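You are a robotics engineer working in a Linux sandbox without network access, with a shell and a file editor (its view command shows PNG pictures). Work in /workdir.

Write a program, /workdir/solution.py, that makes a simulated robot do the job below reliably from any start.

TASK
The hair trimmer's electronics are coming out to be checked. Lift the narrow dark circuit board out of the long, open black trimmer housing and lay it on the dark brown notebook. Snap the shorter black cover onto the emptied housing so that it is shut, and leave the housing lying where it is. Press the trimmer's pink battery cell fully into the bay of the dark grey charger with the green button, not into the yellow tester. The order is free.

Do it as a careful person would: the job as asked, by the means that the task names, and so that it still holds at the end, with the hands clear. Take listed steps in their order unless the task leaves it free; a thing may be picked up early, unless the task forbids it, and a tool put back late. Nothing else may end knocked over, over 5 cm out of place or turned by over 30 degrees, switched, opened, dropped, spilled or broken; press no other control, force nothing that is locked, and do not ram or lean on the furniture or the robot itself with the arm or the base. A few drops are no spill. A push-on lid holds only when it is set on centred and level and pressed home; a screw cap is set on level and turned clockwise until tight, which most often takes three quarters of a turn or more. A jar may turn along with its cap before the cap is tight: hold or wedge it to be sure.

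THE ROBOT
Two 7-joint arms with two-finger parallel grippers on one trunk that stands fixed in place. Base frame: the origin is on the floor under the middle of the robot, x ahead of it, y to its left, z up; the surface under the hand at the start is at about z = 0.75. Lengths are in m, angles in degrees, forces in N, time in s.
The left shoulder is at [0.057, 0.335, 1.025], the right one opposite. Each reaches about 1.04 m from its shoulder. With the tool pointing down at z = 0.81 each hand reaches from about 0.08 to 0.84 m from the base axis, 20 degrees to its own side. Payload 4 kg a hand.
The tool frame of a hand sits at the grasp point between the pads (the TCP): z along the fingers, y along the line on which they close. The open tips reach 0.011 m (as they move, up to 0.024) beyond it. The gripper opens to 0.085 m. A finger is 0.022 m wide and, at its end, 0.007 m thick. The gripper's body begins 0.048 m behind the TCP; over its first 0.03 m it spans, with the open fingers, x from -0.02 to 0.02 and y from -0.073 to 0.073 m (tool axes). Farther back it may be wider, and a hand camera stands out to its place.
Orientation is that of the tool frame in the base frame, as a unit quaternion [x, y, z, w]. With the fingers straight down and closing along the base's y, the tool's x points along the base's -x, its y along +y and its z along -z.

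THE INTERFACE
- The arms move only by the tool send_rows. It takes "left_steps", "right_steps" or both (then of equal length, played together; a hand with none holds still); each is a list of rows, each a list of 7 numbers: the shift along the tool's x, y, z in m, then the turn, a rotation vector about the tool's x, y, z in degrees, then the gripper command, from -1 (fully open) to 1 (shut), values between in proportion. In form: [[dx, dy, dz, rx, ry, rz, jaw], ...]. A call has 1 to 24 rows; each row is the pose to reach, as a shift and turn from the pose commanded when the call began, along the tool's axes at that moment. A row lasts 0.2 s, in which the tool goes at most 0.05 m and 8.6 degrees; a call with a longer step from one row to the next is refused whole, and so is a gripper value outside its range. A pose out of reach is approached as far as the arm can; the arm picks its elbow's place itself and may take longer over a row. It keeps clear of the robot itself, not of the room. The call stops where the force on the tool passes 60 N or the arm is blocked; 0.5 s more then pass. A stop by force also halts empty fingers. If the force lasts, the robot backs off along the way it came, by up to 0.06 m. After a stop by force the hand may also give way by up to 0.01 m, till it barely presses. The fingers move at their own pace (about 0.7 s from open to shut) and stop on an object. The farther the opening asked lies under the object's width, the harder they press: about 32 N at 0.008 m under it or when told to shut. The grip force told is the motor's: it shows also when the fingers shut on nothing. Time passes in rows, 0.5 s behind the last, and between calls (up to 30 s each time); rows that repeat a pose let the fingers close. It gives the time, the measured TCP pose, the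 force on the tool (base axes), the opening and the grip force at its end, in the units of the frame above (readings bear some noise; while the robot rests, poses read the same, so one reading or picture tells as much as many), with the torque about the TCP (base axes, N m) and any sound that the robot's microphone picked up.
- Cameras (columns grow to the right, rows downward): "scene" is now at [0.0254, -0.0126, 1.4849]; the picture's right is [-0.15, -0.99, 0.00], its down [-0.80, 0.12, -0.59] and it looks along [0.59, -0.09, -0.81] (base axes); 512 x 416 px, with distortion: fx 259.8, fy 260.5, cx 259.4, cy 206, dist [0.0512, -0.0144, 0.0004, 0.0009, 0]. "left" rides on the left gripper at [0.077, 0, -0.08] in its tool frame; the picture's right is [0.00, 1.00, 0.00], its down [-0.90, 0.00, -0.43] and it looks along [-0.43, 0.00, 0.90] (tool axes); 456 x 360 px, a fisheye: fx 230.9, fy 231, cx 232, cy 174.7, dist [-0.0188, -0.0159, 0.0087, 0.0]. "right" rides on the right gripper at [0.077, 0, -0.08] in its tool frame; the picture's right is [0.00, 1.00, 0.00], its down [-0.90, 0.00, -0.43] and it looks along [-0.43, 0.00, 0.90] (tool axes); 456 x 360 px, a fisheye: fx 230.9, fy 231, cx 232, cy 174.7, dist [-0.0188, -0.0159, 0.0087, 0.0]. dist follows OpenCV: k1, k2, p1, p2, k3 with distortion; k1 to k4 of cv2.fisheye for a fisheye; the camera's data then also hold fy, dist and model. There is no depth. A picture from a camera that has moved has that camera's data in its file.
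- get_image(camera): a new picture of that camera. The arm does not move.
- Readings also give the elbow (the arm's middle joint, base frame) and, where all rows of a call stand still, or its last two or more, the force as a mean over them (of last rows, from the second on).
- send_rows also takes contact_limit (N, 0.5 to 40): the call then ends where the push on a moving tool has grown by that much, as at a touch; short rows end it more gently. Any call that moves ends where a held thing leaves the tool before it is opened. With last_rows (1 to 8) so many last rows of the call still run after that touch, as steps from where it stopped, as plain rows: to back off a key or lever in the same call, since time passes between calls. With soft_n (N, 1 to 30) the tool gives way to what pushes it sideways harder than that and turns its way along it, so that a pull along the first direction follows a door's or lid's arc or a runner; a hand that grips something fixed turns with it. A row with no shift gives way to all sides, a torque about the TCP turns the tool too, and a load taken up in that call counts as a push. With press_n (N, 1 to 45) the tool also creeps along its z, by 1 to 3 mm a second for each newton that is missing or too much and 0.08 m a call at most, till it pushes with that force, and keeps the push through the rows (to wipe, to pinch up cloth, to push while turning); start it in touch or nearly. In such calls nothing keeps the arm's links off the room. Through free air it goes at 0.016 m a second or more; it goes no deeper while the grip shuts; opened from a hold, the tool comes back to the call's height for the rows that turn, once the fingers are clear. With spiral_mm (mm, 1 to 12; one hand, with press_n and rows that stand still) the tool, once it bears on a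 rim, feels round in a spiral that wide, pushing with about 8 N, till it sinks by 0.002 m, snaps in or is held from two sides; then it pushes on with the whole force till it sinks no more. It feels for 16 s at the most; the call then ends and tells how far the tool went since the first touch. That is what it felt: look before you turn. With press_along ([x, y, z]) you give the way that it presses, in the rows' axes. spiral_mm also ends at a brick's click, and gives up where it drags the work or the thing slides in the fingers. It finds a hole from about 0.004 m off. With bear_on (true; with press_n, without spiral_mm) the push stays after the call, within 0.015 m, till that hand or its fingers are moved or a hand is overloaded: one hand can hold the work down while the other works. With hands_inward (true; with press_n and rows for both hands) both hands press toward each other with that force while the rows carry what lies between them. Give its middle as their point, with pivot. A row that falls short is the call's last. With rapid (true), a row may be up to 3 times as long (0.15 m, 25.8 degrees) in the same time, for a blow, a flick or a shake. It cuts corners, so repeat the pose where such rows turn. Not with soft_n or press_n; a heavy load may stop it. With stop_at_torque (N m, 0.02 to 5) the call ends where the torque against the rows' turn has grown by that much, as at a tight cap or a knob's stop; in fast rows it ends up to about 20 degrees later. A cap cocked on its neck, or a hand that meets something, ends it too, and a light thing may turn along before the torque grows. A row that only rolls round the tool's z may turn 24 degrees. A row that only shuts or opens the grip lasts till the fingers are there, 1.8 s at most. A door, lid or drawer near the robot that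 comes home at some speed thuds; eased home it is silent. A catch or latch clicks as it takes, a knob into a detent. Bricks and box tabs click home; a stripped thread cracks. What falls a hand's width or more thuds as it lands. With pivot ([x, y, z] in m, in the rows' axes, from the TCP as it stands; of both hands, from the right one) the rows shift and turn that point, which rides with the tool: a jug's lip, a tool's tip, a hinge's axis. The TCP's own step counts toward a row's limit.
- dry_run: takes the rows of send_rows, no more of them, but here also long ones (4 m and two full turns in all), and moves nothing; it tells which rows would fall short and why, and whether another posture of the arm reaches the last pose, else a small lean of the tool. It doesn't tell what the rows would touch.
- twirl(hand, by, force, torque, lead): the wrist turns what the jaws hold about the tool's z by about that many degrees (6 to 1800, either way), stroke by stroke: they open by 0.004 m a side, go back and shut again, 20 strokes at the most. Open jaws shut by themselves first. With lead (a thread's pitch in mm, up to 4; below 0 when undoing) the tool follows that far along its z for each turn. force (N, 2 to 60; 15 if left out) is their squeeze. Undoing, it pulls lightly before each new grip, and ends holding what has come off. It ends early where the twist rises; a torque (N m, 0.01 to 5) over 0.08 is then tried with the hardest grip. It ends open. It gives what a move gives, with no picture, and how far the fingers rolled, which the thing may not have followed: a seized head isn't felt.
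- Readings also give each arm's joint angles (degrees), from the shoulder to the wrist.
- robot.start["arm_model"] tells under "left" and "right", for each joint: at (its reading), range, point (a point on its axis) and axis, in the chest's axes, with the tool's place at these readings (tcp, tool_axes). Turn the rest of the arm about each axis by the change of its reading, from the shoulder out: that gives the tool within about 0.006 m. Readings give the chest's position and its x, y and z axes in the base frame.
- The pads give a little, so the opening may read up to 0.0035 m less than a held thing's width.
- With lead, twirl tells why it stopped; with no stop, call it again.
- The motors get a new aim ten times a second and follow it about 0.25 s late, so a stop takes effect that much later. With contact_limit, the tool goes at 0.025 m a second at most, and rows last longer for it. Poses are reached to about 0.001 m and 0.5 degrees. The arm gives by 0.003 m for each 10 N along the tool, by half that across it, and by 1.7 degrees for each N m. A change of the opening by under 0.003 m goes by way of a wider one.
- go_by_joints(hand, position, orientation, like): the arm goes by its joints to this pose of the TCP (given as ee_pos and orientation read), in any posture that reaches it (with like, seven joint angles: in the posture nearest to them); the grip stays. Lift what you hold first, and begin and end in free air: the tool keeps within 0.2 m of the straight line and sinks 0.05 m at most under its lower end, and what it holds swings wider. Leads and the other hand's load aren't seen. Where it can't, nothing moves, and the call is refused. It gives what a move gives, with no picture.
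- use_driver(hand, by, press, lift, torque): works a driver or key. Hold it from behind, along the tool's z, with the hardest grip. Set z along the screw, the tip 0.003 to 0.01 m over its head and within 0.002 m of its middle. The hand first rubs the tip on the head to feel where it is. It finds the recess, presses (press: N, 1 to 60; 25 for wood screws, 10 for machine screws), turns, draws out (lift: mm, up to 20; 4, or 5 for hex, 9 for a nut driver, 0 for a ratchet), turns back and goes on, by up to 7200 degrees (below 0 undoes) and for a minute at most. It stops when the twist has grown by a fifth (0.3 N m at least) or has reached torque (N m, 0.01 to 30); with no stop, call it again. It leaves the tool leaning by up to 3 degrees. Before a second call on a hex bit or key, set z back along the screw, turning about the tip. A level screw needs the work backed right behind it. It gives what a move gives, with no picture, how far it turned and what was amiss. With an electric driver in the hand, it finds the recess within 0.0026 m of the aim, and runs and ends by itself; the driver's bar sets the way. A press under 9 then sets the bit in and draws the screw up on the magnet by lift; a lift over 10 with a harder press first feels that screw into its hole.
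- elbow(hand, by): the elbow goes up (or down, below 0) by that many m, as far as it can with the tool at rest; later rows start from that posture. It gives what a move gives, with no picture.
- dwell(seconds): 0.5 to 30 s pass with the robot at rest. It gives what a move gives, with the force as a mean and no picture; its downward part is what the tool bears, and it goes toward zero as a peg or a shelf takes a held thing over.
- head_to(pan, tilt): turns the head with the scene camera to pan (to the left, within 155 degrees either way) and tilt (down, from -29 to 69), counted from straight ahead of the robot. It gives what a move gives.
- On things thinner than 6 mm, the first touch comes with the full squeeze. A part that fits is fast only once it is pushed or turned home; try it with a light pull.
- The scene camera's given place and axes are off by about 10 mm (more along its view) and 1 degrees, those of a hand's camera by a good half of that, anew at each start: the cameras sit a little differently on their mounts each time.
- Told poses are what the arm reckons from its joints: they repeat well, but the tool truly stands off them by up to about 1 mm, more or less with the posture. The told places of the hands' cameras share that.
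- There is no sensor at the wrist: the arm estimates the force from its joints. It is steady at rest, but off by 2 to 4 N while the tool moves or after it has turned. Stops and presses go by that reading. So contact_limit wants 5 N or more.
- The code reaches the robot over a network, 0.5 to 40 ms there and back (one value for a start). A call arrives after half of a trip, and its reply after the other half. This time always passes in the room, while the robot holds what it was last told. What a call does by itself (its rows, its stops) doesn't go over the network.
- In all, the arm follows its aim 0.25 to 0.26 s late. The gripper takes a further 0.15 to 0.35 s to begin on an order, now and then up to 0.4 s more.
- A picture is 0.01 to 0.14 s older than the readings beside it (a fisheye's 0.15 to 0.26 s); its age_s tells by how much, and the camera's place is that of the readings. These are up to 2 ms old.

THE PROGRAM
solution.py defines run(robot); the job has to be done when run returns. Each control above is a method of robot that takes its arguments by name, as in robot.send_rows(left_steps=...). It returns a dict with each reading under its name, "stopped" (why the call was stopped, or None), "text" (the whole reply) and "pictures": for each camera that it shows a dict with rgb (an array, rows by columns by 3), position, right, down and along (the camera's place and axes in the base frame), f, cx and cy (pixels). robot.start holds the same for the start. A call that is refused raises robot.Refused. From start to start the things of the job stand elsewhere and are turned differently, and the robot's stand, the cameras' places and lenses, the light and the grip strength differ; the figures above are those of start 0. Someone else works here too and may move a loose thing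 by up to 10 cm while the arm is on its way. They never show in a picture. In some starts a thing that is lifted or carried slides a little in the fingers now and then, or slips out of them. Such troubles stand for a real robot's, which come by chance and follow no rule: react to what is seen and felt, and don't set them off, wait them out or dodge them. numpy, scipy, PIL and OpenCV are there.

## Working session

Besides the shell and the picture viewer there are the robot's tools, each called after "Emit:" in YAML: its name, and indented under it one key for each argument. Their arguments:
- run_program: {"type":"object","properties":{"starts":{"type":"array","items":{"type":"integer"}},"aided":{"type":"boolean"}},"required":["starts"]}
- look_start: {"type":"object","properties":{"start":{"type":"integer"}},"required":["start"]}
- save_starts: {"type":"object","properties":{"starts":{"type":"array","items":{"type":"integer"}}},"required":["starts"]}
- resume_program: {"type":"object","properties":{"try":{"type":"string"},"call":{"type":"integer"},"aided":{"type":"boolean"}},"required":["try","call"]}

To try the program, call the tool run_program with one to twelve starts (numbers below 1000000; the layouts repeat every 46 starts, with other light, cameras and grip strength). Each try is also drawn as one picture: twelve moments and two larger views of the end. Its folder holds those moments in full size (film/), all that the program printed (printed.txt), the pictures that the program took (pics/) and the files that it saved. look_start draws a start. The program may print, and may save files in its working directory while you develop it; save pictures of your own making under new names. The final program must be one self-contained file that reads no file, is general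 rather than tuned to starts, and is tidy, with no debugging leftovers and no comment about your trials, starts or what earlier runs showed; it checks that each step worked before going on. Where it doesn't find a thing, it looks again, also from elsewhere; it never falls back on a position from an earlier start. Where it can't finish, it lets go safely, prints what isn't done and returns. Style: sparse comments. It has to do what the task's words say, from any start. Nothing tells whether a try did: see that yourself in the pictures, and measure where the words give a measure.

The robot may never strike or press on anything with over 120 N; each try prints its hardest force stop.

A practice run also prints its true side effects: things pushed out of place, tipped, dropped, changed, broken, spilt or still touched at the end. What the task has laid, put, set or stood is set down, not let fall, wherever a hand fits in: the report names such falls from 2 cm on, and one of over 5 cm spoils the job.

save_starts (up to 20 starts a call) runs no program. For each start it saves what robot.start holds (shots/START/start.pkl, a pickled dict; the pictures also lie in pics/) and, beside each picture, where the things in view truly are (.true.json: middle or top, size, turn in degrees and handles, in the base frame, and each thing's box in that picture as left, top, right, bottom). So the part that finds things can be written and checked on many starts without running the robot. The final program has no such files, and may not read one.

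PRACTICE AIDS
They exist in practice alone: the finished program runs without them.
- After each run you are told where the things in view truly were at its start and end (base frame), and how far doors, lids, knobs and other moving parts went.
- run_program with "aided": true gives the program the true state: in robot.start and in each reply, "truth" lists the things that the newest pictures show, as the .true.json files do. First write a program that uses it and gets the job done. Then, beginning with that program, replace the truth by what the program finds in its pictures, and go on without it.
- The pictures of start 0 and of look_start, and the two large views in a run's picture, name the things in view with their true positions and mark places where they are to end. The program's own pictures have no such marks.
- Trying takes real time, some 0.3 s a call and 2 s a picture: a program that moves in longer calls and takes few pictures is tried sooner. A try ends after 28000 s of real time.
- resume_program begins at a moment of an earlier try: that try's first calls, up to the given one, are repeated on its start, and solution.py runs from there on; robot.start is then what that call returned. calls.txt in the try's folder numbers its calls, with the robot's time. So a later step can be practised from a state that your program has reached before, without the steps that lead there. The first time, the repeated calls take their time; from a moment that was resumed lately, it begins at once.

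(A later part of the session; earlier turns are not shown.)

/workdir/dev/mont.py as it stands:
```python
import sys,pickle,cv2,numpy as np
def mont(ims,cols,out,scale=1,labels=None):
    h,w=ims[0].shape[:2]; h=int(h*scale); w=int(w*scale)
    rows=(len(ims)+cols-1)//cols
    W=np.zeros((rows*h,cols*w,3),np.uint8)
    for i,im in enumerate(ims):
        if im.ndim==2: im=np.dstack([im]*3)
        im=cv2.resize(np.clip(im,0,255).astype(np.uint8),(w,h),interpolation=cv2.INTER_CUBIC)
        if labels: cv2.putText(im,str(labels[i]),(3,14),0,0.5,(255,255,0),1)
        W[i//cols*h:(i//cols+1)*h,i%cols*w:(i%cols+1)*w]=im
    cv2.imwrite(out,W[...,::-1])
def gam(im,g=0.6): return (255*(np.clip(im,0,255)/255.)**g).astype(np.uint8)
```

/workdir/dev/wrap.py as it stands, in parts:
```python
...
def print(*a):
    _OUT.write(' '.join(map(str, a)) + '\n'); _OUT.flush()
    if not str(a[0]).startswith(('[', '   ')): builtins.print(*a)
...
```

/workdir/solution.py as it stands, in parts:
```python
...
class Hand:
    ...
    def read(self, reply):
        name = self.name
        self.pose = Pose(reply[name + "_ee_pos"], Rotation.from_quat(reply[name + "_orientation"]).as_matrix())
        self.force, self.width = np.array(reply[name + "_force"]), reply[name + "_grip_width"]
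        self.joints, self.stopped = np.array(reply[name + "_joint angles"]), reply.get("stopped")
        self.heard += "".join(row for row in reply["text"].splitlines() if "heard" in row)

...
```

View /workdir/dev/a.png

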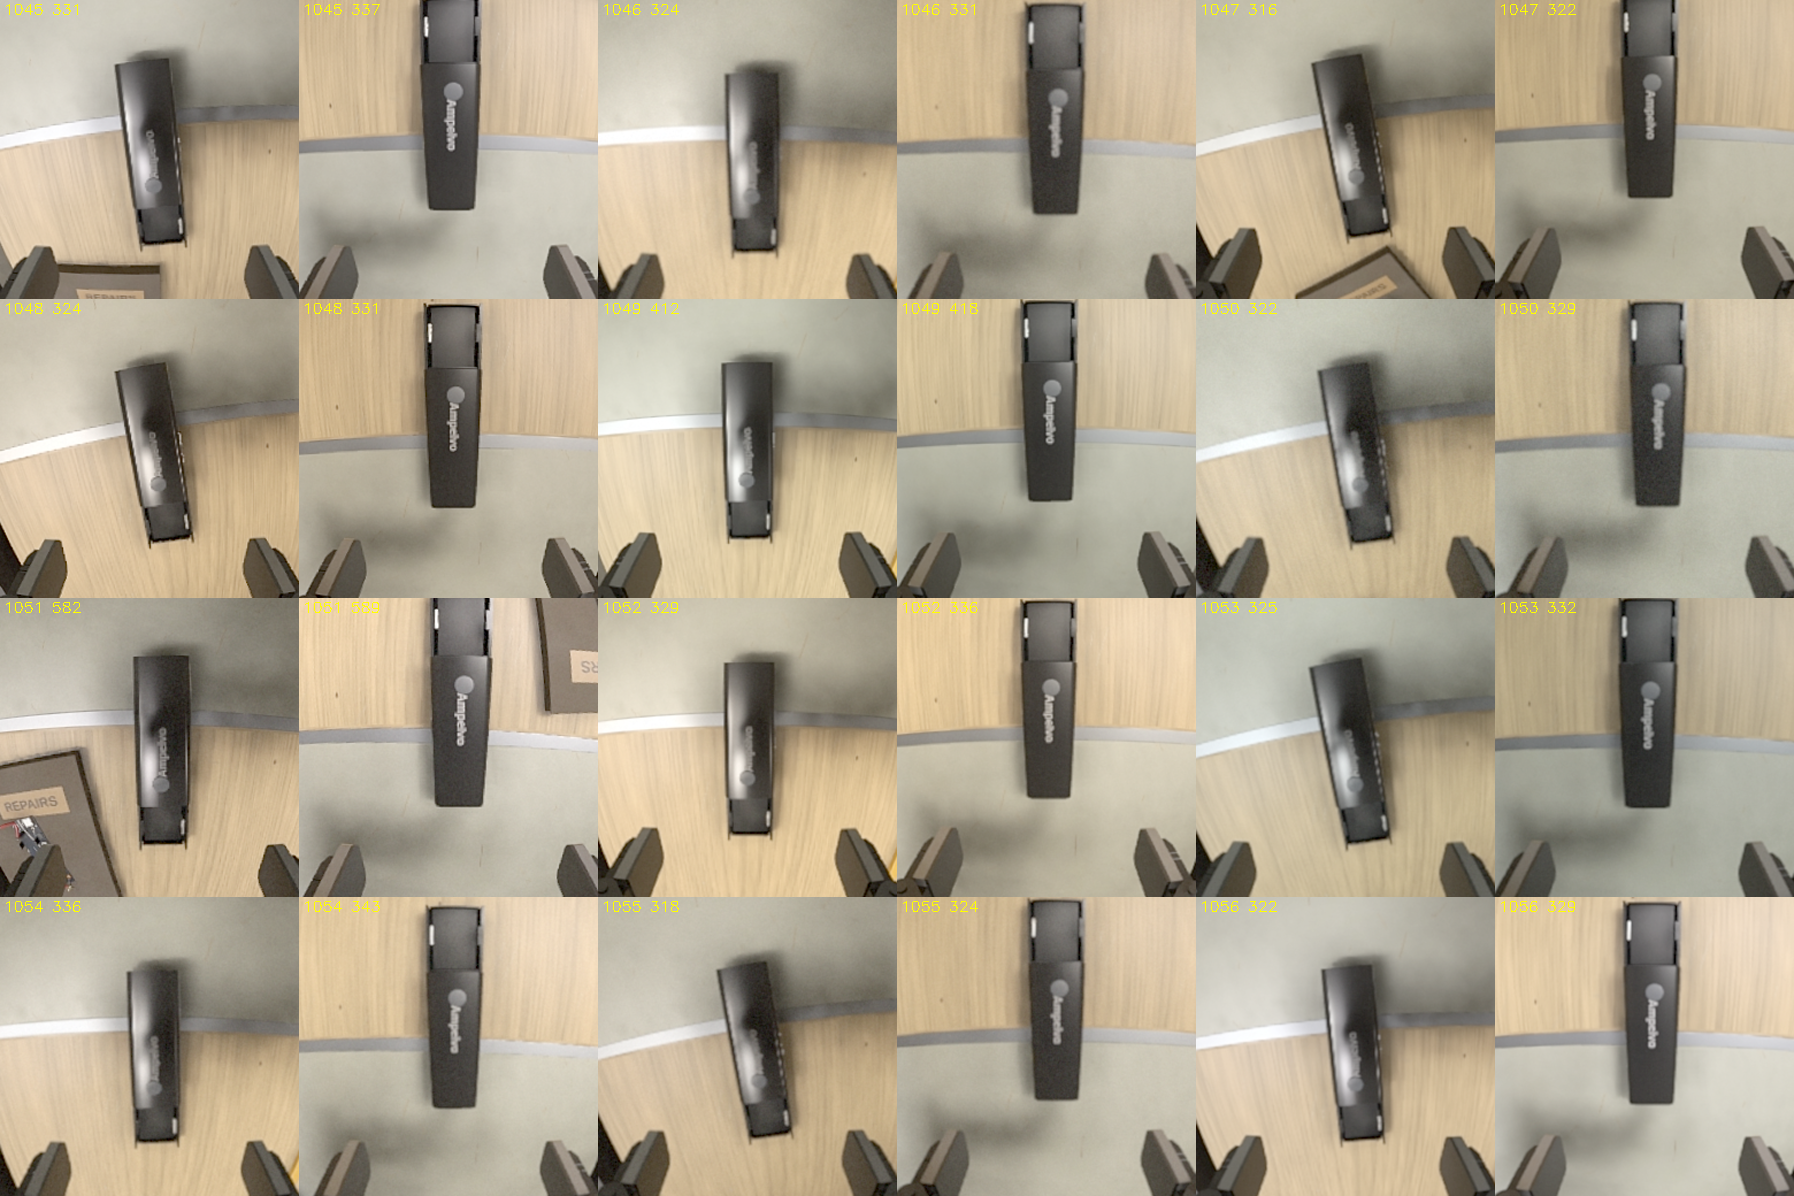

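View /workdir/runs/063_start1051/film.png

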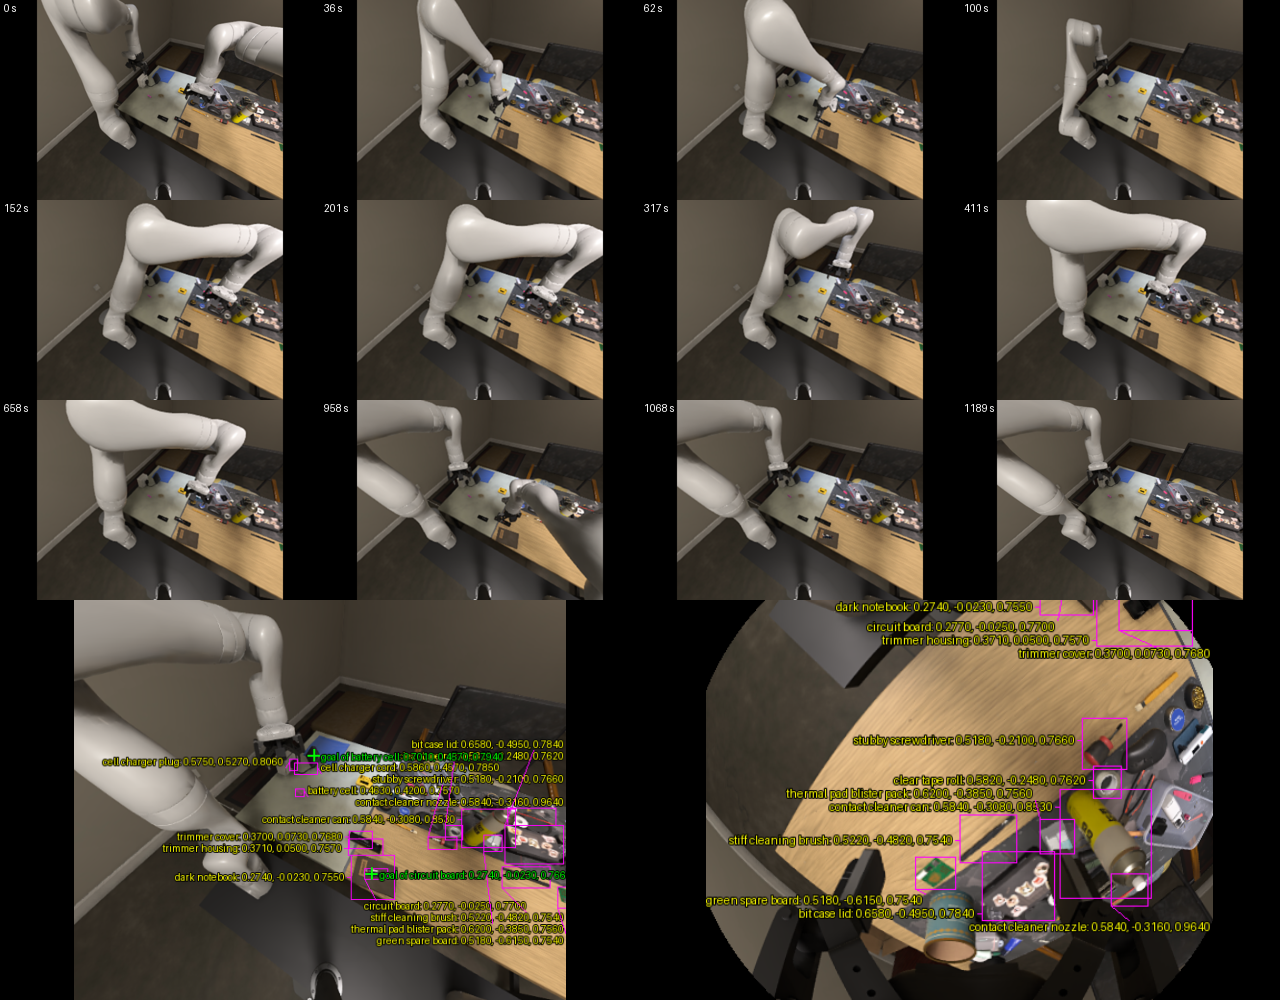

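```bash
cd /workdir/dev && cat > t1051.py <<'EOF'
from lib import *
c=np.array([0.691,0.466,0.783]); rows=[]
for f in sorted(glob.glob('/workdir/runs/063_start1051/pics/*_left.png')):
    p=json.load(open(f[:-3]+'json')); d=c-np.array(p['position']); r=np.linalg.norm(d)
    ang=np.degrees(np.arccos(d@np.array(p['along'])/r))
    if ang<45: rows.append((r,f))
rows.sort(); keep=[]
for r,f in rows:
    if all(abs(r-k[0])>0.015 for k in keep): keep.append((r,f))
keep=keep[:3]
mont([gam(cv2.imread(f)[...,::-1],0.7) for r,f in keep],3,'a.png',1.3,[f[-12:-9] for r,f in keep])
EOF
python t1051.py; cd ..; python -c "import ast;ast.parse(open('solution.py').read());print('parses')"; grep -n "^import\|^from" solution.py; grep -c "open(\|pickle\|truth" solution.py
```

```text
parses
2:import contextlib
3:import itertools
5:import cv2
6:import numpy as np
7:from scipy.spatial.transform import Rotation
0
```

View /workdir/dev/a.png

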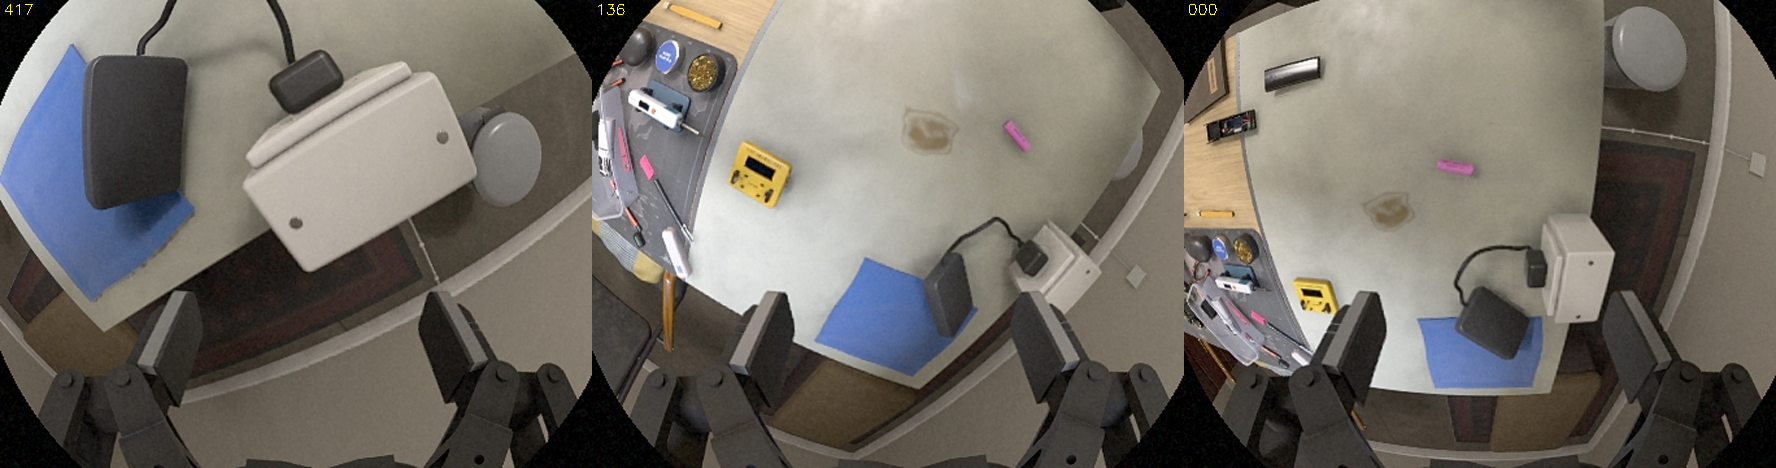

